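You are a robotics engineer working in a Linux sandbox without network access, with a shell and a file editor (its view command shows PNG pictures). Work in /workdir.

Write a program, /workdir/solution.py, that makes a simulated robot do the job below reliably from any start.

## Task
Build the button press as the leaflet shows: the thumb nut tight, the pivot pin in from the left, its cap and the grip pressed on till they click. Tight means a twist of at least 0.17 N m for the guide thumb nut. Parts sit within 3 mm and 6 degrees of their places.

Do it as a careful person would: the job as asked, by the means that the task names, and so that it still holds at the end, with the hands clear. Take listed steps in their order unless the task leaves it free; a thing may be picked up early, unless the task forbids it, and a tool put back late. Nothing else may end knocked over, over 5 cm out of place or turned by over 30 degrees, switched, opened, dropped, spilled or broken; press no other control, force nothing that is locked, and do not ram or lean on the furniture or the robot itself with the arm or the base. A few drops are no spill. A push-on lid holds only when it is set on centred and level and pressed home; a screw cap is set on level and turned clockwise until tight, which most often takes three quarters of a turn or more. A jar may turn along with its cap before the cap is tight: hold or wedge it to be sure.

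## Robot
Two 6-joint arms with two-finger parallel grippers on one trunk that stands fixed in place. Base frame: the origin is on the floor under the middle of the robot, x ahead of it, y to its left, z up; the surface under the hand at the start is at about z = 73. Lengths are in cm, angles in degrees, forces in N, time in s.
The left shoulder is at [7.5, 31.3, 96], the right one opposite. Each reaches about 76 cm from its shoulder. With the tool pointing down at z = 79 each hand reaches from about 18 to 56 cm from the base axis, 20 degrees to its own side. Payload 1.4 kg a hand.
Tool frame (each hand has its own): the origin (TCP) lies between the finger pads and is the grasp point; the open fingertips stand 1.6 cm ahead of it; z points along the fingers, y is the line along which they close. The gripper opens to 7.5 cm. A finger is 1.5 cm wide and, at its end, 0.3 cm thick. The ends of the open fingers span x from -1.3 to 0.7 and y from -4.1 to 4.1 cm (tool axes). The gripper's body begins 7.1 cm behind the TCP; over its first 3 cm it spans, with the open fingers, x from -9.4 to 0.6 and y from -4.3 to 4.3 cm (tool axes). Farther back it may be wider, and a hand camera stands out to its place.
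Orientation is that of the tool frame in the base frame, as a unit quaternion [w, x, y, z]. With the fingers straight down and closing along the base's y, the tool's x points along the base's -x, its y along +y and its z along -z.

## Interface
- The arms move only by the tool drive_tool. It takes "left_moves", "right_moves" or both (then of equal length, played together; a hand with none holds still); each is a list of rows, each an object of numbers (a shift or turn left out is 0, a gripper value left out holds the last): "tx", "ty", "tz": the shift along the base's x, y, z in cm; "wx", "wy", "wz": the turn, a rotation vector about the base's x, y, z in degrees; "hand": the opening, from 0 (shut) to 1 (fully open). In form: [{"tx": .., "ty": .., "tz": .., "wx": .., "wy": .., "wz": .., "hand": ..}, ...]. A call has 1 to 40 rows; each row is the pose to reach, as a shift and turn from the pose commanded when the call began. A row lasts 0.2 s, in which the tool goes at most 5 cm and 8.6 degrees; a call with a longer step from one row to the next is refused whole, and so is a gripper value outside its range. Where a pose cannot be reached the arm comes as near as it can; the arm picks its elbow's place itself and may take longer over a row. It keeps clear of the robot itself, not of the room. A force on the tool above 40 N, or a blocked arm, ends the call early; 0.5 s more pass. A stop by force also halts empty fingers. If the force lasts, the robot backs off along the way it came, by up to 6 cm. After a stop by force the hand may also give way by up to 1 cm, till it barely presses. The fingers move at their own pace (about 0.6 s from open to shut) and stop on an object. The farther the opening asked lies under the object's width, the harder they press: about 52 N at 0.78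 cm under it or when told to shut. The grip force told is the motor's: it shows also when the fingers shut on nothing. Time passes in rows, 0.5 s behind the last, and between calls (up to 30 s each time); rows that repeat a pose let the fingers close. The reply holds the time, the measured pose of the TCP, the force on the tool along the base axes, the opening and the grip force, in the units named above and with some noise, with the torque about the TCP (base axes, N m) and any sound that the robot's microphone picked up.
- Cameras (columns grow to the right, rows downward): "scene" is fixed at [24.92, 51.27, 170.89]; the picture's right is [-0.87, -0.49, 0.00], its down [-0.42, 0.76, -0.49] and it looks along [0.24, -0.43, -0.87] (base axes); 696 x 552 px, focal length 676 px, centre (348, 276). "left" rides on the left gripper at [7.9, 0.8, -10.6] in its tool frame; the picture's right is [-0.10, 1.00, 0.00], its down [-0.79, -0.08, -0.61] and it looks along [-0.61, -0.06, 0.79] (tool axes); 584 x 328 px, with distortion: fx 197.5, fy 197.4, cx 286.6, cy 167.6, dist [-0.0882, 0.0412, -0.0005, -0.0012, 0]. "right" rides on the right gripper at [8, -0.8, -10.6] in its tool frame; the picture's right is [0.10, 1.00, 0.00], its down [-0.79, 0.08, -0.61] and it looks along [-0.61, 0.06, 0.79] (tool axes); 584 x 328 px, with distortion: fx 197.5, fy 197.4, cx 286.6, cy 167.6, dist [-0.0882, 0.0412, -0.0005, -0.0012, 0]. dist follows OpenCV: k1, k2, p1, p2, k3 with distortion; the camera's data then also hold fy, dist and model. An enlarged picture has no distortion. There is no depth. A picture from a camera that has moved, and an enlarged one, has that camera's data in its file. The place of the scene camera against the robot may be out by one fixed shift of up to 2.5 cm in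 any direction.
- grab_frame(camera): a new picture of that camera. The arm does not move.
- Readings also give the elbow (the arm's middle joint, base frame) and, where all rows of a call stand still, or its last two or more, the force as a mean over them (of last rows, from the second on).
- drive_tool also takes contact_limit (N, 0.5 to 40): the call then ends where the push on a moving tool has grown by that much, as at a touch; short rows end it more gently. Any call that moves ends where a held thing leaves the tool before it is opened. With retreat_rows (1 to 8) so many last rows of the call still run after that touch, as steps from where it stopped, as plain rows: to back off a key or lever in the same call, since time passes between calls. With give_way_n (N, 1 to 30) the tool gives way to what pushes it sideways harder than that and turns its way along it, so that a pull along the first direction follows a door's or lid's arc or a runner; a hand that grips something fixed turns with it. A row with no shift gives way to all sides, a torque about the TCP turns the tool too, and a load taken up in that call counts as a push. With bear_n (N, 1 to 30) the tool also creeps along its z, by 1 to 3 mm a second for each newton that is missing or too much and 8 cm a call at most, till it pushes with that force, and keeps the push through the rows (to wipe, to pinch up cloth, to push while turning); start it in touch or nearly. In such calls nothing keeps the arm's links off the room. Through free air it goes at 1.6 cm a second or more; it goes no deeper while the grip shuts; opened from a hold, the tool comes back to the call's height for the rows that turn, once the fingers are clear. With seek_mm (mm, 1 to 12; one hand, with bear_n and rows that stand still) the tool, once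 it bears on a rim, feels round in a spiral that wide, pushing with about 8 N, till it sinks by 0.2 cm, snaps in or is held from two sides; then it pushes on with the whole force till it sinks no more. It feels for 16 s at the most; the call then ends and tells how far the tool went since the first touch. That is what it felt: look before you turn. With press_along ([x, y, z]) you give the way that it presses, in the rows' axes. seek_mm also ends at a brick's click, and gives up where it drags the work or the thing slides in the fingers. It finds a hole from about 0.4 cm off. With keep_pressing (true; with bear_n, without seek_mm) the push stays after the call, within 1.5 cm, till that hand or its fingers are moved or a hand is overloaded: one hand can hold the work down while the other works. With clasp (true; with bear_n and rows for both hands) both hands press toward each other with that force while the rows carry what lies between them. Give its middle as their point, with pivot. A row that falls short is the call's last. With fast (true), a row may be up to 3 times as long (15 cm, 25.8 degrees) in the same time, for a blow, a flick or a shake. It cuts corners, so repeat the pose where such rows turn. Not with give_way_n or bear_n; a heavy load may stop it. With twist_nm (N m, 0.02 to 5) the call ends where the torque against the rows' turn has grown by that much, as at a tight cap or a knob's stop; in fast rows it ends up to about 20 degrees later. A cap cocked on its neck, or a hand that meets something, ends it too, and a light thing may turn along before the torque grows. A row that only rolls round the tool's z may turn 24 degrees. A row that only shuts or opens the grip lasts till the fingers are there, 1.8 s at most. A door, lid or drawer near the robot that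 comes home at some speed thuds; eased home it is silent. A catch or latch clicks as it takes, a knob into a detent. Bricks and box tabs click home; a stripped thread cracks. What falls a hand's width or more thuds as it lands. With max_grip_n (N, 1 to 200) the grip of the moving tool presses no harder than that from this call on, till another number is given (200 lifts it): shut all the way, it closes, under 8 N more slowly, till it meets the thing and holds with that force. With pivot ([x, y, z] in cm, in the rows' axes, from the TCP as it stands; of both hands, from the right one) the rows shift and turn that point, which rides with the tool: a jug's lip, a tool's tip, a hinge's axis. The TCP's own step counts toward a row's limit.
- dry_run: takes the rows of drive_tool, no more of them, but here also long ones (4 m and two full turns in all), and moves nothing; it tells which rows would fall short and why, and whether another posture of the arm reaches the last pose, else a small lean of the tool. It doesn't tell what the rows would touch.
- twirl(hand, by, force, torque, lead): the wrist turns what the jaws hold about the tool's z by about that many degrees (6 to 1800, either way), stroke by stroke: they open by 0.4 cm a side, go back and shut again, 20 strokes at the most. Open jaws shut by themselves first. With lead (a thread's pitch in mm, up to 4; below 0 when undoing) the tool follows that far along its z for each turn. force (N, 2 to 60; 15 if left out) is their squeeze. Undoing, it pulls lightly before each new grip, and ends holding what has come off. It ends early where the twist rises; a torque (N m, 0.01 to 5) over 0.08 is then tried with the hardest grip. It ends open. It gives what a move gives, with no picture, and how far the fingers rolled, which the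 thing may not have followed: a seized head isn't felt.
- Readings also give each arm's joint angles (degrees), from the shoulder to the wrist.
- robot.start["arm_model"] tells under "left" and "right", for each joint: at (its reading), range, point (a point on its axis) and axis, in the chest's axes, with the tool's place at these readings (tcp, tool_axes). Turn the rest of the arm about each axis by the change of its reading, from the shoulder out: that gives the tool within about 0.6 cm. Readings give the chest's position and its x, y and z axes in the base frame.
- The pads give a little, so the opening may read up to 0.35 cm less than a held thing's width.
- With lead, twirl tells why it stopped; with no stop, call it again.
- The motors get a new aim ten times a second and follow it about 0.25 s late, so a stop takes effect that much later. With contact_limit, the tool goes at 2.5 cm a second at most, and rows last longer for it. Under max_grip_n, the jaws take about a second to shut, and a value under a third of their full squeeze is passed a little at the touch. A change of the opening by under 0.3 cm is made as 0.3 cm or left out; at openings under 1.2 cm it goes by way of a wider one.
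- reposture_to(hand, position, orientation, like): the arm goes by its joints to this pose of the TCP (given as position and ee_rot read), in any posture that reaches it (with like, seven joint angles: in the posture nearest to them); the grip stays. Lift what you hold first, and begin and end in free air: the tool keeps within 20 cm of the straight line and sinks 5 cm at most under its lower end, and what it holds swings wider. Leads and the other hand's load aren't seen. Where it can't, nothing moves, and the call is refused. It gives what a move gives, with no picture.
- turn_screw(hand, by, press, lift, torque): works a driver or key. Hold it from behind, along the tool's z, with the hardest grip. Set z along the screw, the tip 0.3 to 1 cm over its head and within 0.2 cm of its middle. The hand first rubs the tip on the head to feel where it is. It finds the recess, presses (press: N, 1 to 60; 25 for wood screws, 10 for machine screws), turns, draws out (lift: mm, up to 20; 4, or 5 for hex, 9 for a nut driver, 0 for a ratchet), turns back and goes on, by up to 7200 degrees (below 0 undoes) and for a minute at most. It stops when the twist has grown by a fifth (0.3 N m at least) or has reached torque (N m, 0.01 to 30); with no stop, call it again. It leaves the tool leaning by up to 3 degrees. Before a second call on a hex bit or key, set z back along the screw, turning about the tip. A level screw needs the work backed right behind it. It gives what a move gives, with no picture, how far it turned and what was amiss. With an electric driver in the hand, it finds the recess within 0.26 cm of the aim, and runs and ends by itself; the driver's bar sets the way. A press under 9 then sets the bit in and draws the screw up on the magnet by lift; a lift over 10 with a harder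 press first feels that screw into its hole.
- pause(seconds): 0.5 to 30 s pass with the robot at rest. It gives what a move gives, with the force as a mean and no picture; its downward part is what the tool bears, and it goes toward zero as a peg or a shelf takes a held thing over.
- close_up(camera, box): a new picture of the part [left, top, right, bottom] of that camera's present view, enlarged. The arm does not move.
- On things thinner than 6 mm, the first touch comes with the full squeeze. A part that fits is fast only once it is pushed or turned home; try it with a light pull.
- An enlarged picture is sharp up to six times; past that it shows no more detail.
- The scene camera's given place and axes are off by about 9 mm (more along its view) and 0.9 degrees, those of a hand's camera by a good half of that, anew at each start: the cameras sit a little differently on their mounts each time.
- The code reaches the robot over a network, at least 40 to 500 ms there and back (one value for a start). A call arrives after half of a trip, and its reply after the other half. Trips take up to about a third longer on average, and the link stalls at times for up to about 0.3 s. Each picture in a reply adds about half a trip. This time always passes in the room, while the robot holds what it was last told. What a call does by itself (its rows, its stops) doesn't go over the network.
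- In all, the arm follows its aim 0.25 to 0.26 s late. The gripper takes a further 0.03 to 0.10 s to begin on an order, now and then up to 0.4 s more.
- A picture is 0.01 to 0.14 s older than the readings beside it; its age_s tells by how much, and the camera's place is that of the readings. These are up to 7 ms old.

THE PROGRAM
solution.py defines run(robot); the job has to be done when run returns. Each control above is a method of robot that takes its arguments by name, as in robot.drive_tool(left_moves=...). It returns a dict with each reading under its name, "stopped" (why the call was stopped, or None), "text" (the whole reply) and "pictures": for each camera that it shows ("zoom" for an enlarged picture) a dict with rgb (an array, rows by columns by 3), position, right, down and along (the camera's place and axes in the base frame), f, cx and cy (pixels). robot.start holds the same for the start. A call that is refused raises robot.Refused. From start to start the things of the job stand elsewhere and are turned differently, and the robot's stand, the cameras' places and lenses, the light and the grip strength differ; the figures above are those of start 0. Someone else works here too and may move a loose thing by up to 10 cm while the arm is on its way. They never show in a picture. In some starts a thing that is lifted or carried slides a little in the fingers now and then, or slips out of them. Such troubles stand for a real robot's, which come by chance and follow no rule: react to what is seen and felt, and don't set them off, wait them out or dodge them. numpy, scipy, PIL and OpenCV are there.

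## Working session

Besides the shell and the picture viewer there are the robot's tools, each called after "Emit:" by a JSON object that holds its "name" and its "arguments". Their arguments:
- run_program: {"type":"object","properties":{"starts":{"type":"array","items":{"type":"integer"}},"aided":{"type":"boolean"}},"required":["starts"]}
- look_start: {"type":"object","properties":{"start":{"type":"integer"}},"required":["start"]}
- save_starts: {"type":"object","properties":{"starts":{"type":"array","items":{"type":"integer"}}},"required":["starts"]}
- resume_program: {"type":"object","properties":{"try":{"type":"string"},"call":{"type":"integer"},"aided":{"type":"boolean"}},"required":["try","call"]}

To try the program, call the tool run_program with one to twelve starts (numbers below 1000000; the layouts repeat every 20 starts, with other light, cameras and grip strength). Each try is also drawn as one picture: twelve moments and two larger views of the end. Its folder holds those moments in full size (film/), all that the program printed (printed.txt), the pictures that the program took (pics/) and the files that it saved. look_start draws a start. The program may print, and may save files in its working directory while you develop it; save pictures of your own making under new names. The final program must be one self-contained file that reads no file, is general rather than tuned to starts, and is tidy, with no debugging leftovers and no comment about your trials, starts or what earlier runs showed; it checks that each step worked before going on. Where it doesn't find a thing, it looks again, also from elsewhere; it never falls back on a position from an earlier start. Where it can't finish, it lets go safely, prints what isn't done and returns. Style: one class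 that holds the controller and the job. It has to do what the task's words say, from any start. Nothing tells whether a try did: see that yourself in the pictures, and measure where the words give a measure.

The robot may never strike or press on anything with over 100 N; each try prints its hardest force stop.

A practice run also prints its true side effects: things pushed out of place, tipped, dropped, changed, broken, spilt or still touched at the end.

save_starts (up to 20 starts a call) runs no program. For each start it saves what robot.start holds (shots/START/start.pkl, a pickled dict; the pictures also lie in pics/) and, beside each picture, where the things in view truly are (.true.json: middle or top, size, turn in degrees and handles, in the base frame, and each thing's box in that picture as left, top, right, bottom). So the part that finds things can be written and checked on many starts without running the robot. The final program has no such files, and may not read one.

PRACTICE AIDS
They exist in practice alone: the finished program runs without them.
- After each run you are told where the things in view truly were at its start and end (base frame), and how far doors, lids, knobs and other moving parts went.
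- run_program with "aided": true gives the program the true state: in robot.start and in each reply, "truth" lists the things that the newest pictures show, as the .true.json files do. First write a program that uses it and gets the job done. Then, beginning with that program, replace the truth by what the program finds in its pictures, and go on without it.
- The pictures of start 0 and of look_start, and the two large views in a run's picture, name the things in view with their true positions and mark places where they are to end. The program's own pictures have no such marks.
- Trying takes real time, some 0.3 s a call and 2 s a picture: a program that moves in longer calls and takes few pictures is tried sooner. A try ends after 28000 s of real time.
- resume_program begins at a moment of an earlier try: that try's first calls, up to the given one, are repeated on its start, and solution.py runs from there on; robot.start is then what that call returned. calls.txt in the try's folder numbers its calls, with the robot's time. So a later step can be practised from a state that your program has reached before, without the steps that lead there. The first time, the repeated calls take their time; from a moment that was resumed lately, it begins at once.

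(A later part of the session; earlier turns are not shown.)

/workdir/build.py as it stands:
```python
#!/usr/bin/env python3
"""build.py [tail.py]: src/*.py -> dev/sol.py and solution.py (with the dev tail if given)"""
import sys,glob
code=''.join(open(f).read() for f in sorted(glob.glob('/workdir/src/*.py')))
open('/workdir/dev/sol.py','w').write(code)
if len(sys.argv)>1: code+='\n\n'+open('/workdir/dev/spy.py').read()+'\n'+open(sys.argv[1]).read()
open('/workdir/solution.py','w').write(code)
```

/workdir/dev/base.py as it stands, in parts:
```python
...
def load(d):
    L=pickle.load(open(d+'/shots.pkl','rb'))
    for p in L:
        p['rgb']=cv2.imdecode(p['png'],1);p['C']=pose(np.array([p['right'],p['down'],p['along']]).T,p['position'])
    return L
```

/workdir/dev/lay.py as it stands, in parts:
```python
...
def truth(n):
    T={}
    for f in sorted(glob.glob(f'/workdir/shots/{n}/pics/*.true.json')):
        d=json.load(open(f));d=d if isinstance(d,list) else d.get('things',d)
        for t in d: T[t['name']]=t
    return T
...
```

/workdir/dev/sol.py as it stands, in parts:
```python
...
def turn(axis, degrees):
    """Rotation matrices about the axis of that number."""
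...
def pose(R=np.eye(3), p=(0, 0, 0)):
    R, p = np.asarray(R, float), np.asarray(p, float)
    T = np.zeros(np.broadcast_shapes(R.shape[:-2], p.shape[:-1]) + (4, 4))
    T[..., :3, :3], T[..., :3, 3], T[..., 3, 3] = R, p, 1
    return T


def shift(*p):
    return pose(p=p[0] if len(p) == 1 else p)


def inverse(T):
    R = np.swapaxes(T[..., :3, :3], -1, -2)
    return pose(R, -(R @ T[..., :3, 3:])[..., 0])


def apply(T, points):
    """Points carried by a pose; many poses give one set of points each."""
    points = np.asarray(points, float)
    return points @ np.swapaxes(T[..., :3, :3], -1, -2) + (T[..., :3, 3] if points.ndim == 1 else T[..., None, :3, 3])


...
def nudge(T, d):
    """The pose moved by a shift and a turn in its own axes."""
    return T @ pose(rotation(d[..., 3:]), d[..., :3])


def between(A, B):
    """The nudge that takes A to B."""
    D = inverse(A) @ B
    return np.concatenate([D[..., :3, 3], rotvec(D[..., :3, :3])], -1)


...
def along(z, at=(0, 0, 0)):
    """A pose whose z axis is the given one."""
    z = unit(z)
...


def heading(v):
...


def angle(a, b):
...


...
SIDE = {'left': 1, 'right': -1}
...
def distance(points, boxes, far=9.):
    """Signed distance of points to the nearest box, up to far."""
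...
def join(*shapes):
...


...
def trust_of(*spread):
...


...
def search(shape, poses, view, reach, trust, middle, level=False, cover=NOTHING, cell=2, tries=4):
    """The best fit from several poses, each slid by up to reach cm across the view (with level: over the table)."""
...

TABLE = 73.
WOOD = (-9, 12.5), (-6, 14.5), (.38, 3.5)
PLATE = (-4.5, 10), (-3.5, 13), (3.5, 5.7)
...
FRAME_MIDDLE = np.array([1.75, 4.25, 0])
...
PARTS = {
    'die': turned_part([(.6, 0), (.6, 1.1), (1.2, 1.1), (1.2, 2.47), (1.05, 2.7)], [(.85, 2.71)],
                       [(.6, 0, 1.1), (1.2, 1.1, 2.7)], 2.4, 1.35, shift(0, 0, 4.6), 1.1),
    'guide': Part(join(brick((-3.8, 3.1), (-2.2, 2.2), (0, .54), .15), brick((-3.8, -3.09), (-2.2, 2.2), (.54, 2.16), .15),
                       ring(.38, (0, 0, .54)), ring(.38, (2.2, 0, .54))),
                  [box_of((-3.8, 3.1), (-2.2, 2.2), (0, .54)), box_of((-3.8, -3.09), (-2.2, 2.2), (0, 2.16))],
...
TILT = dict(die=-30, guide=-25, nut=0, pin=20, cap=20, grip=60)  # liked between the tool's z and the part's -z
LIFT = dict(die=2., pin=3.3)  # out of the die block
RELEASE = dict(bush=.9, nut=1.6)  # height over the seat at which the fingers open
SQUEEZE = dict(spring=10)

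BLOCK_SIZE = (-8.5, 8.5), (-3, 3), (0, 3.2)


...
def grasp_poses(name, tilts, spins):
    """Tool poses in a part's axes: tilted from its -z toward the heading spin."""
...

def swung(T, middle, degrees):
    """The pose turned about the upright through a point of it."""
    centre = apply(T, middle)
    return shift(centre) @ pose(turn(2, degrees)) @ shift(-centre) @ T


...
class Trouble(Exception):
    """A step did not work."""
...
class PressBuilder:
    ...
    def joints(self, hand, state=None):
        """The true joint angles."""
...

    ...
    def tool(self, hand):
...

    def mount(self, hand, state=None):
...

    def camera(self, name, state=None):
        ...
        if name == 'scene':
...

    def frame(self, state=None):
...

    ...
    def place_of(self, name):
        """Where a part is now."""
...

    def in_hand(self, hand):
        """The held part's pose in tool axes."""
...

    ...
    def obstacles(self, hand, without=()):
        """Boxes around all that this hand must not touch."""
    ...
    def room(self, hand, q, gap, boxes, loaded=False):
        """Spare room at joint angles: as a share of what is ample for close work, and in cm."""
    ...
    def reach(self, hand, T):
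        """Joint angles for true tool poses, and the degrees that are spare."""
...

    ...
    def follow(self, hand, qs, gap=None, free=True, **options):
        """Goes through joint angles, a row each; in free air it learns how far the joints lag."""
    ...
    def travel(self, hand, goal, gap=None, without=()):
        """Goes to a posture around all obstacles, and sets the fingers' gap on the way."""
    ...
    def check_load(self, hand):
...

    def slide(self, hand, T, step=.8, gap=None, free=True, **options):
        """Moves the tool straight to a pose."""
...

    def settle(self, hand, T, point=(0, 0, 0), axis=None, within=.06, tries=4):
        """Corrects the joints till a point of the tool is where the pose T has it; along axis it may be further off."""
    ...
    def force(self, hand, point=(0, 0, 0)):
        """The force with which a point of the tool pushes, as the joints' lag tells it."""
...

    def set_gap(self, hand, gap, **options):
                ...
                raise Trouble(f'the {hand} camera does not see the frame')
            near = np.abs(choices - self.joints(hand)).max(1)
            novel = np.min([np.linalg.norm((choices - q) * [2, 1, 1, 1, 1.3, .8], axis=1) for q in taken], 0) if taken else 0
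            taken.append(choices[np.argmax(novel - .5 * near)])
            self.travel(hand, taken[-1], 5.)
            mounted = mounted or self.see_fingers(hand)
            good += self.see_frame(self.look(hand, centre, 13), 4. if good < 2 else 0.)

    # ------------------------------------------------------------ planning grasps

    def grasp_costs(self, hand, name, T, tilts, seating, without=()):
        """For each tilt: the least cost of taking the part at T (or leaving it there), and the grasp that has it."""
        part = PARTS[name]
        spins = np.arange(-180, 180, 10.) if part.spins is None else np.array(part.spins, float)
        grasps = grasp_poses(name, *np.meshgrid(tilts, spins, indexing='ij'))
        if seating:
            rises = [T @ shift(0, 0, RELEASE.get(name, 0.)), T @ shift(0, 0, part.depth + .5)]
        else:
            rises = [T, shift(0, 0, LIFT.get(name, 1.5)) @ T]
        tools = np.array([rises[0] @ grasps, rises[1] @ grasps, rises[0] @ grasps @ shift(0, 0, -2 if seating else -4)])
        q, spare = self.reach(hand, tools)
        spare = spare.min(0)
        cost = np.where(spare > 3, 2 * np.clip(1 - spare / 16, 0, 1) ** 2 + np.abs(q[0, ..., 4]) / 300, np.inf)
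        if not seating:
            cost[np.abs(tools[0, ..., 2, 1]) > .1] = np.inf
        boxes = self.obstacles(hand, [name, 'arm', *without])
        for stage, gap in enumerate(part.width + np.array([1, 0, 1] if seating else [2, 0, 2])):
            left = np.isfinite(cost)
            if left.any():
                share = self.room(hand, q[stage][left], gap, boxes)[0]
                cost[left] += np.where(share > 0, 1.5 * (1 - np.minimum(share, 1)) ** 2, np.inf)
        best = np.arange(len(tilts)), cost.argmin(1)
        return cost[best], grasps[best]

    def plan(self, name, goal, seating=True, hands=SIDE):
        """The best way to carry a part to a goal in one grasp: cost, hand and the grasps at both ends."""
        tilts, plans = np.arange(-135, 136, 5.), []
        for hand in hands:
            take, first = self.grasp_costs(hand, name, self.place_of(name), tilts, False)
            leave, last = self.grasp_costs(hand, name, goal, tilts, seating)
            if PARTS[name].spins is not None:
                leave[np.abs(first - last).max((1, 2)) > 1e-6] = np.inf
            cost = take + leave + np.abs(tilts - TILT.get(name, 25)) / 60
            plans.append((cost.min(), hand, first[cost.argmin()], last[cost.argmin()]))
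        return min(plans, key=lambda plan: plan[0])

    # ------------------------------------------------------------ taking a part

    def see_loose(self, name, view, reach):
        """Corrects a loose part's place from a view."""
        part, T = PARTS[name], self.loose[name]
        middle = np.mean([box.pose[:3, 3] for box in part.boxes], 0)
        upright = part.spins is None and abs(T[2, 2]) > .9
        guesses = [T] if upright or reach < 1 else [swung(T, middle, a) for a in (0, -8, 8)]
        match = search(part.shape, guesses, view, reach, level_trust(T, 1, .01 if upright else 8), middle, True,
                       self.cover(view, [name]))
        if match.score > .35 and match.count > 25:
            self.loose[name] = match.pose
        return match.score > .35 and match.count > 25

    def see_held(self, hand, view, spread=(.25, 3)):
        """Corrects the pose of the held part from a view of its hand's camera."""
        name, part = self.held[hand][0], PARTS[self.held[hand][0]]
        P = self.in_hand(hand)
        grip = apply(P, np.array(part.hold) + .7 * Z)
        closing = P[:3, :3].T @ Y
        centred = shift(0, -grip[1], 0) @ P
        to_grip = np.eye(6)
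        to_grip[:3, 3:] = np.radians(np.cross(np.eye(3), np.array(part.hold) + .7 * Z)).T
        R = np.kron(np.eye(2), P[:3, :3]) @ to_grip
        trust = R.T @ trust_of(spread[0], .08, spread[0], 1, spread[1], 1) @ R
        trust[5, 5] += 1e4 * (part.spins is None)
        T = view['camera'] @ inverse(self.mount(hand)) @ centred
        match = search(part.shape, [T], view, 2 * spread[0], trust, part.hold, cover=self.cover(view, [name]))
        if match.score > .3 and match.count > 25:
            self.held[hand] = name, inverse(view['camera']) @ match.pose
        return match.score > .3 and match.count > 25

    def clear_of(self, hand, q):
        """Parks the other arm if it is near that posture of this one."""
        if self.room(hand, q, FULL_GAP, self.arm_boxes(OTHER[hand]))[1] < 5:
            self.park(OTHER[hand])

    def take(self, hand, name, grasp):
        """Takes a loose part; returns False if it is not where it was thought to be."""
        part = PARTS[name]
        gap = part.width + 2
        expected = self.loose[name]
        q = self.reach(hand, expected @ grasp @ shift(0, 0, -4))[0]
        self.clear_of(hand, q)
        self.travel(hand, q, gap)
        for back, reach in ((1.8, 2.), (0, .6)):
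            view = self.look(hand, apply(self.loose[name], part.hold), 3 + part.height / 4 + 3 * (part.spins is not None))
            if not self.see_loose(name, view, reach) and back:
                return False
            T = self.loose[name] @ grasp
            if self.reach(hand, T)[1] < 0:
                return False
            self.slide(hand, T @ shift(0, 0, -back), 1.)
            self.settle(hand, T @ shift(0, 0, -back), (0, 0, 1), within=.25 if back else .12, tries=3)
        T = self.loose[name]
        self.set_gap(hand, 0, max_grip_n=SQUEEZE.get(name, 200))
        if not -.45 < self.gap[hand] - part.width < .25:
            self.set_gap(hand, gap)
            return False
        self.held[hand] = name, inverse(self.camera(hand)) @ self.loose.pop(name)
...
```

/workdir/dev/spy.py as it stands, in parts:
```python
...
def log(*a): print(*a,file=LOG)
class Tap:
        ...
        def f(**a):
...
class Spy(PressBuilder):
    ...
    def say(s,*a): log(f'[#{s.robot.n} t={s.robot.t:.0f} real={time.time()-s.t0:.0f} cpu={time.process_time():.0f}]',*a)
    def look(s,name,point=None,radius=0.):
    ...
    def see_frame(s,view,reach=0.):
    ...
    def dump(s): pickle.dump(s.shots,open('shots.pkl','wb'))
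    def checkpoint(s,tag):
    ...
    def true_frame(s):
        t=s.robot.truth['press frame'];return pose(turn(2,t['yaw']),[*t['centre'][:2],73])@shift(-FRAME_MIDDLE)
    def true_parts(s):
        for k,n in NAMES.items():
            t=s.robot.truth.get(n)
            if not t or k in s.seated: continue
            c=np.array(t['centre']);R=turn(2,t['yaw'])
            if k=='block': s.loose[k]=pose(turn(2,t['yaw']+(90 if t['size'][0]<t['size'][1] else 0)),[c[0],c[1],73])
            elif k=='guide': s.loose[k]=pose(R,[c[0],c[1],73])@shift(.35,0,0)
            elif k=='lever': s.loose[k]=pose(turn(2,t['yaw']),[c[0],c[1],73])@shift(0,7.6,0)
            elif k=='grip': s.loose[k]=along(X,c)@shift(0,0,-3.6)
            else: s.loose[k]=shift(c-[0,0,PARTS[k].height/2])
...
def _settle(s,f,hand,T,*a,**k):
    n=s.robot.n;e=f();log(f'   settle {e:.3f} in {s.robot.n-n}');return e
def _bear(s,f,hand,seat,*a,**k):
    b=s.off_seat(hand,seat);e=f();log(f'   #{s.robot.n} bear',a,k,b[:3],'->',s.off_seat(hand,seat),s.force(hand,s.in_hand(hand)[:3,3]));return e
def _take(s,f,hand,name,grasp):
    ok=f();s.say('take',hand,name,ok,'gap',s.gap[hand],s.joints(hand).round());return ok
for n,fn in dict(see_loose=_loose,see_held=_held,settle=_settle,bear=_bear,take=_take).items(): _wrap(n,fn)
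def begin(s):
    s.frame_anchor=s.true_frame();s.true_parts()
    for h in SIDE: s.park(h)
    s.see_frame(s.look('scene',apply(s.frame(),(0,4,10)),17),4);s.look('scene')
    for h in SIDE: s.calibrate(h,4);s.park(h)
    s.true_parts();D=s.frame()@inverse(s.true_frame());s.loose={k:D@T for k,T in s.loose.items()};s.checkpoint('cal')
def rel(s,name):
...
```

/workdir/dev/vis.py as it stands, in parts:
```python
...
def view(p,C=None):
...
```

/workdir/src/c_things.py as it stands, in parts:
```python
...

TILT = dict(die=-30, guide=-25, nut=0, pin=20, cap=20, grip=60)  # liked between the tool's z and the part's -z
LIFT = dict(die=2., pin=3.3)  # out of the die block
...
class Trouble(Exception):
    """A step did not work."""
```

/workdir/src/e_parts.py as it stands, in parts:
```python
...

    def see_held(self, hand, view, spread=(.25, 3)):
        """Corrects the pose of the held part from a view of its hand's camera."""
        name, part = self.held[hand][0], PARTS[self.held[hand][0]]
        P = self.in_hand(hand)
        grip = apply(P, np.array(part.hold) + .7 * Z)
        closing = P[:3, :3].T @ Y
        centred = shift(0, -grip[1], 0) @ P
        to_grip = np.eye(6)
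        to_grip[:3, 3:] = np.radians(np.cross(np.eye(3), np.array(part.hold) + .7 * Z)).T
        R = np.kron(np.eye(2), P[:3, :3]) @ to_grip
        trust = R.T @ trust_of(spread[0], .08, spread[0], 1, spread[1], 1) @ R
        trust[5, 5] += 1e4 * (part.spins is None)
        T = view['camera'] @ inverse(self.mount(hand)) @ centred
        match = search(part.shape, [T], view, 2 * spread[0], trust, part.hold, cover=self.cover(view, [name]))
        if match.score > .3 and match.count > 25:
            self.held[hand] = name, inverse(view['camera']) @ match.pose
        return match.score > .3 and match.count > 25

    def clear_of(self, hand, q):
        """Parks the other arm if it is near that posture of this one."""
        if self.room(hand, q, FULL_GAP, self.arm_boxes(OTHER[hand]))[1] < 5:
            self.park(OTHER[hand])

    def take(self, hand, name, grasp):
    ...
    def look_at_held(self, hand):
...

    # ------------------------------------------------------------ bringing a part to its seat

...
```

```bash
cd /workdir; python - <<'EOF'
t=open('src/e_parts.py').read()
a=t.index("    # ------------------------------------------------------------ planning grasps");b=t.index("    # ------------------------------------------------------------ taking a part")
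t=t[:a]+'''    # ------------------------------------------------------------ planning grasps

    def costs(self, hand, name, T, grasps, seating):
        """For each grasp: the cost of taking the part at T or of leaving it there; infinite where it can't be done."""
        part = PARTS[name]
        if seating:
            rises = [T @ shift(0, 0, RELEASE.get(name, 0.)), T @ shift(0, 0, part.depth + .5)]
        else:
            rises = [T, shift(0, 0, LIFT.get(name, 1.5)) @ T]
        tools = np.array([rises[0] @ grasps, rises[1] @ grasps, rises[0] @ grasps @ shift(0, 0, -2 if seating else -4)])
        q, spare = self.reach(hand, tools)
        spare = spare.min(0)
        cost = np.where(spare > (3 if seating else 5), 2 * np.clip(1 - spare / 16, 0, 1) ** 2 + np.abs(q[0, ..., 4]) / 300, np.inf)
        if not seating:
            cost[np.abs(tools[0, ..., 2, 1]) > .1] = np.inf
        boxes = self.obstacles(hand, [name, 'arm'])
        for stage, gap in enumerate(part.width + np.array([1, 0, 1] if seating else [2, 0, 2])):
            left = np.isfinite(cost)
            if left.any():
                share = self.room(hand, q[stage][left], gap, boxes)[0]
                cost[left] += np.where(share > 0, 1.5 * (1 - np.minimum(share, 1)) ** 2, np.inf)
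        return cost

    def options(self, hand, name, T, seating=False, kinds=slice(None)):
        """The least cost of each kind of grasp at T, and the grasp that has it."""
        grasps = GRASPS[name][kinds]
        cost = self.costs(hand, name, T, grasps, seating)
        best = np.arange(len(grasps)), cost.argmin(1)
        return cost[best], grasps[best]

    def seating_costs(self, hand, name):
        tilts = np.repeat(TILTS, len(GRASPS[name]) // len(TILTS))
        cost = self.options(hand, name, self.frame() @ PARTS[name].seat, True)[0]
        return cost + np.abs(tilts - TILT.get(name, 25)) / 60

    def spots(self, name, keep_off=()):
        """Free places on the table where a part may be set down, each as the part's pose."""
        here = self.loose.get(name)
        grid = np.array([(x, y, self.frame()[2, 3]) for x in range(33, 62, 4) for y in range(-58, 43, 4)], float)
        boxes = self.obstacles('left', [name, 'arm'])[1:] + list(keep_off)
        rests = [resting(name, self.frame()[:3, :3] @ turn(2, a)) for a in REST_TURNS.get(name, [0])]
        places = np.array([shift(grid) @ rest for rest in rests]).reshape(-1, 4, 4)
        points = apply(places, corners_of(PARTS[name].boxes))
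        free = np.minimum(distance(points, boxes).min(1), 3 + points[..., 0].min(1) - TABLE_FRONT)
        return places[free > 3.5], free[free > 3.5]

    def plan(self, name, hands=SIDE):
        """The first leg of the best way to a part's seat: hand, grasp, and a place to set it down on the way or None."""
        takes = {hand: self.options(hand, name, self.loose[name]) for hand in SIDE}
        seats = {hand: self.seating_costs(hand, name) for hand in hands}
        plans = [((takes[hand][0] + seat).min(), hand, takes[hand][1][(takes[hand][0] + seat).argmin()], None)
                 for hand, seat in seats.items()]
        places, free = self.spots(name)
        least = DETOUR + min(cost.min() for cost, _ in takes.values()) + min(seat.min() for seat in seats.values())
        for place in places[np.argsort(self.reach_hints(name, places, takes, seats) - free / 9)][:14]:
            if min(plan[0] for plan in plans) < least + .7:
                break
            onward = min(self.leg(hand, name, place, seat)[0] for hand, seat in seats.items())
            for hand, (take, grasps) in takes.items() if np.isfinite(onward) else ():
                cost, kind, grasp = self.leg(hand, name, place, take)
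                plans.append((DETOUR + cost + onward, hand, grasps[kind], place @ grasp @ inverse(grasps[kind])))
        best = min(plans, key=lambda plan: plan[0])
        if not np.isfinite(best[0]):
            raise Trouble(f'no way to bring the {name} to its place')
        return best[1:]

    def leg(self, hand, name, place, other_end):
        """The best grasp at a place on the table, given what each kind of grasp costs at the leg's other end."""
        kinds = np.argsort(other_end)[:10]
        kinds = kinds[np.isfinite(other_end[kinds])]
        if not len(kinds):
            return np.inf, 0, np.eye(4)
        cost, grasps = self.options(hand, name, place, False, kinds)
        best = (cost + other_end[kinds]).argmin()
        return cost[best] + other_end[kinds[best]], kinds[best], grasps[best]

    def reach_hints(self, name, places, takes, seats):
        """A quick guess, by reach alone, of what a detour by each place costs."""
        total = 0
        for ends in ({hand: take[0] for hand, take in takes.items()}, seats):
            hints = []
            for hand, cost in ends.items():
                kinds = np.argsort(cost)[:6]
                tools = places[:, None, None] @ GRASPS[name][kinds, ::2]
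                spare = np.where(np.abs(tools[..., 2, 1]) < .2, self.reach(hand, tools)[1], -99).max(2)
                hints.append((np.minimum(cost[kinds], 50) + np.clip(2 - spare / 10, 0, 9) ** 2).min(1))
            total = total + np.min(hints, 0)
        return total

'''+t[b:]
open('src/e_parts.py','w').write(t)
t=open('src/c_things.py').read()
t=t.replace('''def swung(T''','''TILTS = np.arange(-135, 136, 5.)


def grasp_table(name):
    """A part's grasps by kind; grasps of one kind differ only by a turn that leaves the part the same."""
    spins = PARTS[name].spins
    grasps = grasp_poses(name, *np.meshgrid(TILTS, np.arange(-180, 180, 10.) if spins is None else spins, indexing='ij'))
    return grasps if spins is None else grasps.reshape(-1, 1, 4, 4)


GRASPS = {name: grasp_table(name) for name in PARTS}


def corners_of(boxes):
    signs = np.array([(x, y, z) for x in (-1, 1) for y in (-1, 0, 1) for z in (-1, 1)])
    return np.vstack([apply(box.pose, signs * box.half) for box in boxes])


def middle_of(name):
    corners = corners_of(PARTS[name].boxes)
    return (corners.min(0) + corners.max(0)) / 2


def resting(name, R):
    """The part's pose when it rests on the table with its middle over the origin, turned about the upright by R."""
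    T = pose(turn(0, 84), (0, 0, 1.09)) if name == 'grip' else np.eye(4)
    return pose(R) @ shift(-apply(T, middle_of(name)) * [1, 1, 0]) @ T


def swung(T''')
t=t.replace("SQUEEZE = dict(spring=10)\n","""SQUEEZE = dict(spring=10)
REST_TURNS = dict(guide=range(0, 360, 45), lever=range(-60, 61, 30), grip=range(-60, 61, 30))
DETOUR = 2.  # cost of setting a part down on the way
""").replace("TABLE = 73.\n","TABLE, TABLE_FRONT = 73., 30.\n")
open('src/c_things.py','w').write(t)
EOF
python build.py; cat dev/lay.py; cat > dev/off.py <<'EOF'
"""offline builder from saved starts (true layout)"""
import sys,pickle,json,time,glob
__name0=__name__
G={'__name__':'offline'}
exec(open('/workdir/dev/sol.py').read()+'\n'+open('/workdir/dev/spy.py').read(),G)
globals().update({k:v for k,v in G.items() if not k.startswith('__')})
from lay import truth
class Fake:
    Refused=Exception
    def __init__(s,n): s.start=pickle.load(open(f'/workdir/shots/{n}/start.pkl','rb'))
def make(n):
    s=Spy(Fake(n));s.robot.truth={k:dict(v,centre=v.get('centre',v.get('middle'))) for k,v in truth(n).items()}
    s.frame_anchor=s.true_frame();s.true_parts()
    for h in SIDE: s.read[h]=np.array([50.*SIDE[h],-55,135,45,0,0])
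    return s
def at(x,y,yaw): return pose(turn(2,yaw),[x,y,73])@shift(-FRAME_MIDDLE)
EOF
cd dev; python - <<'EOF'
from off import *
for n in (8,12):
    s=make(n);print(n,{k:(T[:2,3].round().tolist()) for k,T in s.loose.items()})
    for name in PARTS:
        t=time.time()
        try:
            h,g,p=s.plan(name);print(name,h,round(angle(g[:3,2],-Z)),None if p is None else p[:2,3],round(time.time()-t,1))
        except Trouble as e: print(e,round(time.time()-t,1))
        s.loose.pop(name);s.seated[name]=PARTS[name].seat
EOF
```

```text
import json,glob,numpy as np,cv2
def truth(n):
    T={}
    for f in sorted(glob.glob(f'/workdir/shots/{n}/pics/*.true.json')):
        d=json.load(open(f));d=d if isinstance(d,list) else d.get('things',d)
        for t in d: T[t['name']]=t
    return T
if __name__=='__main__':
    from mont import mont
    ims=[]
    for n in range(20):
        T=truth(n);im=np.full((230,390,3),255,np.uint8)
        P=lambda p:(int((60-p[1])*3),int((95-p[0])*3))
        for k,t in T.items():
            c=t.get('centre',t.get('middle'));s=t['size'];a=np.radians(t.get('yaw',t.get('turn',0)) or 0)
            R=np.array([[np.cos(a),-np.sin(a)],[np.sin(a),np.cos(a)]])
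            pts=np.array([P(c[:2]+R@np.array([x*s[0],y*s[1]])/2) for x,y in[(-1,-1),(1,-1),(1,1),(-1,1)]])
            col={'press frame':(0,140,0),'die block':(0,100,200),'press lever':(0,0,255)}.get(k,(0,0,0))
            cv2.polylines(im,[pts],True,col,1)
            if k=='press frame': cv2.line(im,P(c),P(c[:2]+R@[0,-10]),col,2)
            elif k!='die block': cv2.putText(im,k.split()[-1][:3],P(c),0,.35,(200,0,0),1)
        for y in(-30,30): cv2.ellipse(im,P((6,y)),(159,159),0,180,360,(200,200,200),1)
        cv2.putText(im,str(n),(3,15),0,.6,(0,0,255),2);cv2.rectangle(im,(0,0),(389,229),(0,0,0),1);ims.append(im)
    cv2.imwrite('/tmp/a.png',mont(ims,4));print(sorted({k for n in range(20) for k in truth(n)}));print(truth(0)['press frame'])
8 {'die': [54.0, 26.0], 'guide': [55.0, -23.0], 'nut': [45.0, -18.0], 'bush': [68.0, 18.0], 'spring': [33.0, 36.0], 'ram': [43.0, 35.0], 'lever': [31.0, -9.0], 'pin': [51.0, 30.0], 'grip': [38.0, -30.0], 'block': [51.0, 30.0]}
die left 0 [37. 22.] 0.2
guide right 15 [ 41.   -45.65] 0.1
nut right 45 None 0.2
bush left 40 None 0.1
spring left 35 None 0.1
ram left 40 None 0.1
lever right 10 [ 51.58 -53.8 ] 0.1
pin left 20 None 0.2Traceback (most recent call last):
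  File "<stdin>", line 7, in <module>
  File "<string>", line 1177, in plan
KeyError: 'cap'
```

```bash
cd /workdir/dev; python - <<'EOF'
from off import *
s=make(8)
for name in ('die','guide','nut','bush','spring','ram','lever','pin','cap','grip'):
    tl=np.repeat(TILTS,len(GRASPS[name])//len(TILTS))
    for h in SIDE:
        c,g=s.options(h,name,s.frame()@PARTS[name].seat,True);i=np.flatnonzero(np.isfinite(c))
        print(name,h,'seat',' '.join(f'{tl[k]:.0f}:{c[k]:.1f}' for k in i if tl[k]%10==0 or len(i)<8))
        if name in s.loose and name in('die','guide','lever','pin','grip'):
            c,g=s.options(h,name,s.loose[name]);i=np.flatnonzero(np.isfinite(c))
            print('      take',' '.join(f'{tl[k]:.0f}:{c[k]:.1f}' for k in i if tl[k]%10==0 or len(i)<8))
    s.loose.pop(name,0);s.seated[name]=PARTS[name].seat
EOF
```

```text
die left seat -45:1.5 -40:2.1 -35:3.3 70:2.1
      take -20:1.7 -10:0.4 0:0.0 10:0.0 20:0.0 30:0.0 40:0.1 50:0.1 60:0.1
die right seat 
      take 
guide left seat 
      take 
guide right seat -45:3.3 -40:3.9 60:2.9 65:2.3 70:1.8
      take -10:0.5 0:0.2 0:3.1 10:0.2 10:0.5 20:1.3 20:0.3 30:0.7
nut left seat 
nut right seat -70:0.3 -60:0.2 -50:0.2 -40:0.6 -30:1.2 -20:3.4 40:0.2 50:0.0 60:0.0 70:0.1 80:0.3
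bush left seat -50:2.2 30:2.4 40:0.0 50:0.0 60:0.0 70:0.0 80:0.0 90:1.3
bush right seat 40:1.0 50:0.0 60:0.0 70:0.0 80:0.0 90:1.1
spring left seat -70:1.1 -50:1.4 -40:2.1 30:1.5 40:0.0 50:0.0 60:0.0 70:0.0 80:0.0 90:0.2
spring right seat -70:3.3 40:0.7 50:0.0 60:0.0 70:0.0 80:0.0 90:0.1
ram left seat -80:1.0 -70:1.1 -50:1.8 -40:2.1 40:0.0 50:0.0 60:0.0 70:0.0 80:0.0 90:0.1
ram right seat -70:2.5 40:1.8 50:0.0 60:0.0 70:0.0 80:0.0 90:0.0
lever left seat 40:0.7 50:0.1 60:0.1 70:0.1 80:0.1 90:0.2
      take 
lever right seat 50:1.7 60:0.2 70:0.2 80:0.2 90:1.9
      take -40:0.3 -30:0.1 -20:0.1 -10:2.4 -10:0.0 0:0.4 0:0.0 10:0.0 10:0.0 20:0.1 20:0.1 30:0.1 30:1.4 40:0.6
pin left seat -50:1.0 -40:0.1 -30:0.1 -20:0.2 -10:0.4 10:0.6 20:0.2 30:0.2 40:0.2 50:0.2 60:0.1 70:0.1 80:0.2
      take -60:1.0 -50:0.2 -40:0.1 -30:0.1 -20:0.1 -10:0.0 0:0.0 10:0.0 20:0.0 30:0.0 40:0.0 50:0.0 60:0.0 70:0.1
pin right seat 
      take 
cap left seat 
cap right seat -50:0.2 -40:0.1 -30:0.1 -20:0.2 -10:0.2 0:0.5 10:0.3 20:0.2 30:0.2 40:0.1 50:0.1 60:0.0 70:0.0 80:0.1 90:1.1
grip left seat -100:0.2 -90:0.1 -80:0.0 -70:0.0 -60:0.0 -50:0.0 -40:0.0 -30:0.1 -20:0.5
      take 
grip right seat -100:0.2 -90:0.1 -80:0.1 -70:0.0 -60:0.0 -50:0.0 -40:0.0 -30:0.1 -20:0.5 90:0.9 100:1.0
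      take 70:0.2 80:0.0 90:0.0 100:0.0 110:0.0 120:0.0 130:0.0
```

```bash
cd /workdir; python - <<'EOF'
t=open('src/e_parts.py').read()
t=t.replace('''def costs(self, hand, name, T, grasps, seating):''','''def costs(self, hand, name, T, grasps, seating, slack=0.):''')
t=t.replace('''        spare = spare.min(0)
        cost = np.where''','''        spare = spare.min(0) + 3 * slack
        cost = np.where''').replace("cost[np.abs(tools[0, ..., 2, 1]) > .1] = np.inf","cost[np.abs(tools[0, ..., 2, 1]) > .1 + slack] = np.inf")
t=t.replace("np.where(share > 0, 1.5 *","np.where(share > -slack, 1.5 *")
t=t.replace("        here = self.loose.get(name)\n","")
a=t.index("    def see_held(");b=t.index("    def clear_of(")
t=t[:a]+'''    def see_held(self, hand, view, spread=(.25, 3)):
        """Corrects the pose of the held part from a view of its hand's camera."""
        name, part = self.held[hand][0], PARTS[self.held[hand][0]]
        P, pinch = self.in_hand(hand), np.array(part.hold) + .7 * Z
        at = apply(P, pinch)
        to_pinch = np.eye(6)
        to_pinch[:3, 3:] = np.radians(np.cross(np.eye(3), pinch)).T
        R = np.kron(np.eye(2), P[:3, :3]) @ to_pinch
        cover, best = self.cover(view, [name]), None
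        for turns, cm, degrees in (([0], *spread), ([0, -7, 7, -15, 15, -25, 25], .5, 4)):
            trust = R.T @ trust_of(cm, .08, cm, 1, degrees, 1) @ R
            trust[5, 5] += 1e4 * (part.spins is None)
            guesses = view['camera'] @ inverse(self.mount(hand)) @ pose(turn(1, turns), at * [1, 0, 1]) @ shift(-at) @ P
            match = search(part.shape, guesses, view, 2 * cm, trust, part.hold, cover=cover, tries=3 + len(turns))
            if match.count > 25 and match.score > (.3 if best is None else best.score + .04):
                best = match
            if match.score > .42:
                break
        if best:
            self.held[hand] = name, inverse(view['camera']) @ best.pose
        return best is not None

'''+t[b:]
a=t.index("    # ------------------------------------------------------------ bringing a part to its seat")
t=t[:a]+'''    def fitting(self, hand, T, seating):
        """The pose T, turned about the part's axis so that it suits the present grasp; None if no turn does."""
        name = self.held[hand][0]
        spins = pose(turn(2, np.arange(-180, 180, 5.) if PARTS[name].spins is None else [0]))
        cost = self.costs(hand, name, T, spins @ inverse(self.in_hand(hand)), seating, .7)
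        return T @ spins[cost.argmin()] if np.isfinite(cost.min()) else None

    def carry(self, hand, T):
        """Takes the held part to a pose in free air."""
        q = self.reach(hand, T @ inverse(self.in_hand(hand)))[0]
        self.clear_of(hand, q)
        self.travel(hand, q)
        self.check_load(hand)

    def let_go(self, hand):
        """Takes the load off the arm and opens the fingers; returns where the part is left."""
        name = self.held[hand][0]
        T = self.place_of(name)
        self.follow(hand, self.joints(hand)[None], free=False)
        self.set_gap(hand, PARTS[name].width + 1.2)
        del self.held[hand]
        return T

    def set_down(self, hand, place=None):
        """Sets the held part down at a place on the table, or else at the nearest free one."""
        name = self.held[hand][0]
        places = self.spots(name)[0]
        near = self.place_of(name) if place is None else place
        places = places[np.argsort(np.linalg.norm(places[:, :3, 3] - near[:3, 3], axis=1))]
        fits = (self.fitting(hand, T, False) for T in ([] if place is None else [place]) + list(places))
        place = next((T for T in fits if T is not None), None)
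        if place is None:
            raise Trouble(f'no place to set the {name} down')
        self.carry(hand, shift(0, 0, 1.5) @ place)
        self.see_held(hand, self.look_at_held(hand))
        tools = shift(np.outer([1.1, .7, .4, .1, -.1, -.3, -.3, -.3], Z)) @ place @ inverse(self.in_hand(hand))
        self.push(hand, tools, (0, 0, 0), np.outer([0, 0, 0, .5, 1, 1.5, 2, 2], -Z))
        self.loose[name] = shift((self.let_go(hand) - place)[:3, 3] * [1, 1, 0]) @ place
        self.slide(hand, self.tool(hand) @ shift(0, 0, -3), .8)

    def fetch(self, name, hands=SIDE):
        """Gets a part into a hand that can seat it; returns the hand and the seat, turned to suit the grasp."""
        for _ in range(7):
            hand, grasp, place = self.plan(name, hands)
            if not self.take(hand, name, grasp):
                self.find_again(name, hand)
                continue
            seat = self.fitting(hand, self.frame() @ PARTS[name].seat, True) if place is None else None
            if seat is not None:
                return hand, inverse(self.frame()) @ seat
            self.set_down(hand, place)
        raise Trouble(f'the {name} could not be taken')

    # ------------------------------------------------------------ bringing a part to its seat

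    def over_seat(self, hand, seat, height):
        """The tool pose that has the held part that high over a seat (given in the frame's axes)."""
        return self.frame() @ seat @ shift(np.multiply.outer(height, Z)) @ inverse(self.in_hand(hand))

    def off_seat(self, hand, seat):
        """The held part's shift and turn from a seat, in the seat's axes."""
        return between(self.frame() @ seat, self.place_of(self.held[hand][0]))

    def sight(self, hand, seat, height):
        """Looks at the frame and at the held part."""
        self.check_load(hand)
        point = apply(self.frame() @ seat, (0, 0, height))
        if not self.see_frame(self.look(hand, point, 7)) and not self.see_frame(self.look(hand, point, 11), 3):
            raise Lost('frame')
        self.see_held(hand, self.look_at_held(hand), (.15, 2))

    def align(self, hand, seat, height, within, looks=2):
        """Brings the held part over a seat by sight."""
        for _ in range(looks):
            self.sight(hand, seat, height)
            off = self.off_seat(hand, seat) - [0, 0, height, 0, 0, 0]
            T = self.over_seat(hand, seat, height)
            if self.reach(hand, T)[1] < -1:
                raise Trouble(f'the {hand} hand cannot reach the place of the {self.held[hand][0]}')
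            far = np.linalg.norm(off[:3]) > .5 or np.linalg.norm(off[3:]) > 3
            if far:
                self.slide(hand, T, .5)
            self.settle(hand, T, self.in_hand(hand)[:3, 3], (self.frame() @ seat)[:3, 2], within)
            if not far:
                return

    def stroke(self, hand, seat, keys):
        """Moves the held part by keys of: rows, shift and turn from the seat, and force, all in the seat's axes."""
        keys = np.array([np.r_[0, self.off_seat(hand, seat), 0, 0, 0], *keys], float)
        marks = np.cumsum(keys[:, 0])
        rows = np.array([np.interp(np.arange(1, marks[-1] + 1), marks, column) for column in keys.T[1:]]).T
        T, P = self.frame() @ seat, self.in_hand(hand)
        self.push(hand, nudge(T, rows[:, :6]) @ inverse(P), P[:3, 3], rows[:, 6:] @ T[:3, :3].T)
        self.check_load(hand)
        return self.off_seat(hand, seat)

    def leanings(self, hand, seat, height):
        """Directions across the seat in which there is room to lean the held part, the surest first."""
        name = self.held[hand][0]
        ahead = heading(inverse(self.in_hand(hand))[:3, 2])
        ways = turn(2, ahead + np.array([90, -90] if name == 'lever' else [90, -90, 180, 135, -135, 0]))[..., 0]
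        leans = np.c_[0 * ways + height * Z, np.cross(Z, ways) * ENTRY[name][1]]
        q, spare = self.reach(hand, nudge(self.frame() @ seat, leans) @ inverse(self.in_hand(hand)))
        share = np.minimum(self.room(hand, q, self.gap[hand], self.obstacles(hand))[0], spare / 4)
        return ways[np.argsort(-np.minimum(share, .3), kind='stable')[:max(2, (share > 0).sum())]]

    def enter(self, hand, seat, mouth, tries=6):
        """Feels the held part into its seat's mouth: leaning, it dips in, is pushed against the wall and comes upright."""
        name = self.held[hand][0]
        back, lean = ENTRY[name]
        for attempt in range(tries):
            self.align(hand, seat, mouth + .55, .12)
            ways = self.leanings(hand, seat, mouth)
            way = ways[attempt % len(ways)]
            aside = np.cross(Z, way)
            aim = self.random.normal(size=3) * [.08, .08, 0] * (attempt > 1) + mouth * Z
            off = self.stroke(hand, seat, [np.r_[rows, aim - way * back * behind + height * Z, aside * lean * share, way * push - press * Z]
                                           for rows, behind, height, share, push, press in [
                                               (3, 1, .5, 1, 0, 0), (4, 1, 0, 1, 0, 3), (1, 1, 0, 1, 0, 4), (4, 0, -.1, 1, 2.3, 4),
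                                               (1, 0, -.1, 1, 2.3, 4), (6, 0, -.2, -.2, 1.3, 4), (3, 0, -.4, 0, 0, 3.5)]])
            if off[2] < mouth - ENTERED.get(name, .45) and np.hypot(*off[:2]) < .7:
                return
            self.slide(hand, self.over_seat(hand, seat @ shift(off[:3] * [1, 1, 0]), mouth + .8), .4, free=False)
        raise Trouble(f'the {name} does not go in')

    def lower(self, hand, seat, height, tries=3, newtons=3., twist=0.):
        """Pushes the held part along its seat's axis, rocking it where it sticks; tells whether it got to the height."""
        for attempt in range(tries):
            off = self.off_seat(hand, seat)
            if off[2] < height + .12:
                return True
            keys = [np.r_[3 + int(1.5 * (off[2] - height)), off[:2] * .5, height, 0, 0, 0, 0, 0, -newtons]]
            if attempt:
                keys = [np.r_[2, off[:2] * .5, max(off[2] - .4, height), np.r_[np.cos(a), np.sin(a)] * (1.5 + attempt),
                              twist * np.sin(a / 2), np.r_[np.sin(a), -np.cos(a)] * 1.5, -newtons - attempt]
                        for a in np.arange(9) * np.pi / 2] + keys
            self.stroke(hand, seat, keys + [np.r_[2, keys[-1][1:]]])
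        return self.off_seat(hand, seat)[2] < height + .3
'''
open('src/e_parts.py','w').write(t)
t=open('src/c_things.py').read()
t=t.replace("grip=60)","grip=-45)").replace("REST_TURNS =","""ENTRY = dict(die=(.2, 10), guide=(.1, -6), nut=(.1, -8), bush=(.3, 10), ram=(.05, 3), lever=(.25, 10), pin=(.12, 10),
             cap=(.12, -10), grip=(.15, -8))  # cm short of the middle and degrees of lean with which a part first touches
ENTERED = dict(nut=.3, cap=.3)
REST_TURNS =""")
t=t.replace('''    """A step did not work."""
''','''    """A step did not work."""


class Lost(Trouble):
    """A thing is not where it was."""
''')
open('src/c_things.py','w').write(t)
t=open('dev/spy.py').read()
a=t.index('def _bear');b=t.index('def _take')
t=t[:a]+'''def _stroke(s,f,hand,seat,keys):
    b=s.off_seat(hand,seat);e=f();log(f'   #{s.robot.n} {sys._getframe(2).f_code.co_name}',b[:3],'->',e,s.force(hand,s.in_hand(hand)[:3,3]).round(1));return e
def _plan(s,f,name,*a):
    h,g,p=f();s.say('plan',name,h,round(angle(g[:3,2],-Z)),None if p is None else p[:2,3]);return h,g,p
'''+t[b:]
t=t.replace("bear=_bear","stroke=_stroke,plan=_plan").replace("log(f'   settle {e:.3f} in {s.robot.n-n}')","(s.robot.n-n>2) and log(f'   settle {e:.3f} in {s.robot.n-n}')")
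t=t.replace("s.true_parts();D=s.frame()@inverse(s.true_frame());s.loose={k:D@T for k,T in s.loose.items()};s.checkpoint('cal')","s.find_again();s.checkpoint('cal')")
t=t.replace("    def true_parts(s):","""    def find_again(s,name=None,hand=None):
        s.look('scene');s.loose={};s.true_parts();D=s.frame()@inverse(s.true_frame());s.loose={k:D@T for k,T in s.loose.items()}
    def true_parts(s):""").replace("if not t or k in s.seated: continue","if not t or k in s.seated or k in [n for n,_ in s.held.values()]: continue")
t=t.replace("s.loose[k]=along(X,c)@shift(0,0,-3.6)","s.loose[k]=shift(c[0],c[1],73)@resting('grip',turn(2,t['yaw']+GY))").replace("NAMES={","GY=0\nNAMES={")
open('dev/spy.py','w').write(t)
EOF
cat > dev/t3.py <<'EOF'
def put(s,name):
    part=PARTS[name];h,seat=s.fetch(name);s.carry(h,s.frame()@seat@shift(0,0,part.depth+.9))
    if name=='spring':
        s.align(h,seat,.4,.07,3);s.stroke(h,seat,[[3,0,0,-.1,0,0,0,0,0,-1.5],[2,0,0,-.1,0,0,0,0,0,-1.5]])
    else:
        s.enter(h,seat,part.depth);s.lower(h,seat,RELEASE.get(name,0),twist=4*(name=='guide'))
    s.look_at_held(h);s.checkpoint(name+'_in');s.let_go(h);s.seated[name]=part.seat
    s.slide(h,s.tool(h)@shift(0,0,-2.5),.6);s.look(h,apply(s.frame(),part.seat[:3,3]),5);s.say('done',name,rel(s,name));s.checkpoint(name)
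def run(robot):
    s=Spy(robot)
    try:
        begin(s)
        for name in ('die','guide','bush','spring','ram','lever'):
            try: put(s,name)
            except Trouble as e:
                s.say('TROUBLE',e)
                for h in list(s.held): s.set_down(h)
    finally: s.dump()
EOF
python build.py dev/t3.py; cd dev; python - <<'EOF'
from lay import *
for n in (0,8,12,18): print(truth(n)['lever grip'])
EOF
```

```text
{'name': 'lever grip', 'centre': [43.1, -39.2, 74.4], 'size': [3.3, 3.3, 7.2], 'yaw': 68.0, 'tilt': 84, 'foot_top_z': [72.3, 76.6], 'box': [479, 111, 520, 129]}
{'name': 'lever grip', 'centre': [42.0, -30.2, 74.4], 'size': [3.3, 3.3, 7.2], 'yaw': 123.0, 'tilt': 84, 'foot_top_z': [72.3, 76.6], 'box': [437, 202, 464, 222]}
{'name': 'lever grip', 'centre': [51.7, -53.9, 74.4], 'size': [3.3, 3.3, 7.2], 'yaw': -112.0, 'tilt': 84, 'foot_top_z': [72.3, 76.6], 'box': [544, 205, 555, 225]}
{'name': 'lever grip', 'centre': [51.6, -43.5, 74.4], 'size': [3.3, 3.3, 7.2], 'yaw': 59.0, 'tilt': 84, 'foot_top_z': [72.1, 76.8], 'box': [445, 185, 457, 209]}
```

Emit:
{"name": "run_program", "arguments": {"starts": [8,18,12], "aided": true}}

```text
start 8: the program ran to its end; ended at 418 s after 231 calls; force stops 0; side effects: none; picture: runs/020_start8/film.png
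truly, at the start (base frame, cm): press frame middle [53.9, 0.5, 85.1], turned -90.0 degrees; lower die middle [53.8, 25.8, 76.4], turned -57.0 degrees; guide bush middle [68.0, 18.2, 74.8], turned 65.0 degrees; return spring middle [33.0, 36.1, 74.2], turned -37.0 degrees; press ram middle [43.0, 35.0, 78.0], turned 120.0 degrees; press lever middle [34.7, -15.4, 74.0], turned 28.0 degrees; pivot pin middle [50.9, 30.4, 77.0], turned -57.0 degrees; edge guide middle [55.4, -22.5, 74.1], turned -77.0 degrees; lever grip middle [42.0, -30.2, 74.4], turned 123.0 degrees; guide thumb nut middle [45.2, -18.1, 73.9], turned -73.0 degrees; torn waist middle [39.0, -71.0, 74.7], turned -90.0 degrees; die block middle [50.9, 30.4, 74.6], turned -57.0 degrees; new waist middle [50.0, -71.0, 74.7], turned -90.0 degrees
truly, at the end (base frame, cm): press frame middle [53.9, 0.5, 85.1], turned -90.0 degrees; lower die middle [49.7, 2.2, 78.9], turned -30.0 degrees; guide bush middle [49.6, 2.2, 89.5], turned 45.0 degrees; return spring middle [44.8, 7.2, 77.6], turned -127.0 degrees; press ram middle [49.6, 2.2, 87.3], turned 76.0 degrees; press lever middle [34.7, -15.4, 74.0], turned 28.0 degrees; pivot pin middle [50.7, 30.4, 77.0], turned -58.0 degrees; edge guide middle [55.4, -22.5, 74.1], turned -77.0 degrees; pivot cap middle [61.3, -16.2, 73.8], turned 31.0 degrees; lever grip middle [42.0, -30.2, 74.4], turned 123.0 degrees; guide thumb nut middle [45.2, -18.1, 73.9], turned -73.0 degrees; die block middle [50.7, 30.4, 74.6], turned -58.0 degrees; torn waist middle [39.0, -71.0, 74.7], turned -90.0 degrees; leaflet middle [83.7, 26.0, 86.3], turned -91.0 degrees

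start 18: the program crashed; ended at 53 s after 24 calls; force stops 0; side effects: none; picture: runs/020_start18/film.png
truly, at the start (base frame, cm): press frame middle [53.6, -2.4, 85.1], turned -102.0 degrees; lower die middle [49.3, 17.4, 76.4], turned -82.0 degrees; guide bush middle [36.8, 33.0, 74.8], turned 23.0 degrees; return spring middle [46.7, 36.9, 74.2], turned -70.0 degrees; press ram middle [51.6, 29.2, 78.0], turned -165.0 degrees; press lever middle [39.0, -27.8, 74.0], turned 2.0 degrees; pivot pin middle [48.6, 22.8, 77.0], turned -82.0 degrees; edge guide middle [60.3, -23.8, 74.1], turned -103.0 degrees; pivot cap middle [44.7, -29.8, 73.8], turned 30.0 degrees; lever grip middle [51.6, -43.5, 74.4], turned 59.0 degrees; guide thumb nut middle [32.1, -35.0, 73.9], turned -27.0 degrees; torn waist middle [39.0, -76.0, 74.7], turned -90.0 degrees; die block middle [48.6, 22.8, 74.6], turned -82.0 degrees; pink coat button middle [61.2, 58.2, 74.2], turned 146.0 degrees
truly, at the end (base frame, cm): press frame middle [58.9, -6.4, 85.1], turned -106.0 degrees; lower die middle [49.3, 17.4, 76.4], turned -82.0 degrees; guide bush middle [36.8, 33.0, 74.8], turned 23.0 degrees; return spring middle [46.7, 36.9, 74.2], turned -70.0 degrees; press ram middle [51.6, 29.2, 78.0], turned -165.0 degrees; press lever middle [39.0, -27.8, 74.0], turned 2.0 degrees; pivot pin middle [48.6, 22.8, 77.0], turned -82.0 degrees; edge guide middle [60.3, -23.8, 74.1], turned -103.0 degrees; pivot cap middle [44.7, -29.8, 73.8], turned 30.0 degrees; lever grip middle [51.6, -43.5, 74.4], turned 59.0 degrees; guide thumb nut middle [32.1, -35.0, 73.9], turned -27.0 degrees; die block middle [48.6, 22.8, 74.6], turned -82.0 degrees
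Traceback (most recent call last):
  File "solution.py", line 1537, in run
    begin(s)
    ~~~~~^^^
  File "solution.py", line 1521, in begin
    for h in SIDE: s.calibrate(h,4);s.park(h)
                   ~~~~~~~~~~~^^^^^
  File "solution.py", line 1128, in calibrate
    raise Trouble(f'the {hand} camera does not see the frame')
<run_path>.Trouble: the left camera does not see the frame

start 12: the program ran to its end; ended at 586 s after 326 calls; force stops 0; side effects: press spring on the floor; picture: runs/020_start12/film.png
truly, at the start (base frame, cm): press frame middle [54.0, -9.7, 85.1], turned -91.0 degrees; lower die middle [47.6, 16.0, 76.4], turned -117.0 degrees; guide bush middle [38.1, 2.4, 74.8], turned 161.0 degrees; return spring middle [53.1, 6.9, 74.2], turned -116.0 degrees; press ram middle [59.6, 26.8, 78.0], turned 88.0 degrees; press lever middle [41.1, -35.8, 74.0], turned -2.0 degrees; pivot pin middle [50.1, 20.9, 77.0], turned -117.0 degrees; edge guide middle [59.1, -28.4, 74.1], turned 142.0 degrees; pivot cap middle [42.8, -23.5, 73.8], turned -103.0 degrees; lever grip middle [51.7, -53.9, 74.4], turned -112.0 degrees; guide thumb nut middle [58.4, -36.2, 73.9], turned -70.0 degrees; die block middle [50.1, 20.9, 74.6], turned -117.0 degrees; pink coat button middle [61.2, 53.2, 74.2], turned 146.0 degrees; blue coat button middle [61.3, 57.5, 74.2], turned -82.0 degrees
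truly, at the end (base frame, cm): press frame middle [54.0, -9.6, 85.1], turned -91.0 degrees; lower die middle [49.8, -7.8, 78.9], turned -168.0 degrees; guide bush middle [49.8, -7.8, 89.5], turned 104.0 degrees; return spring middle [82.6, -11.4, 1.1], turned -113.0 degrees; press ram middle [59.6, 26.8, 78.0], turned 88.0 degrees; press lever middle [34.7, 0.9, 74.0], turned -39.0 degrees; pivot pin middle [50.0, 21.0, 77.0], turned -119.0 degrees; edge guide middle [49.7, -14.0, 79.8], turned -92.0 degrees; pivot cap middle [42.8, -23.5, 73.8], turned -103.0 degrees; lever grip middle [51.7, -53.9, 74.4], turned -112.0 degrees; guide thumb nut middle [58.4, -36.2, 73.9], turned -70.0 degrees; die block middle [50.0, 21.0, 74.6], turned -119.0 degrees
```

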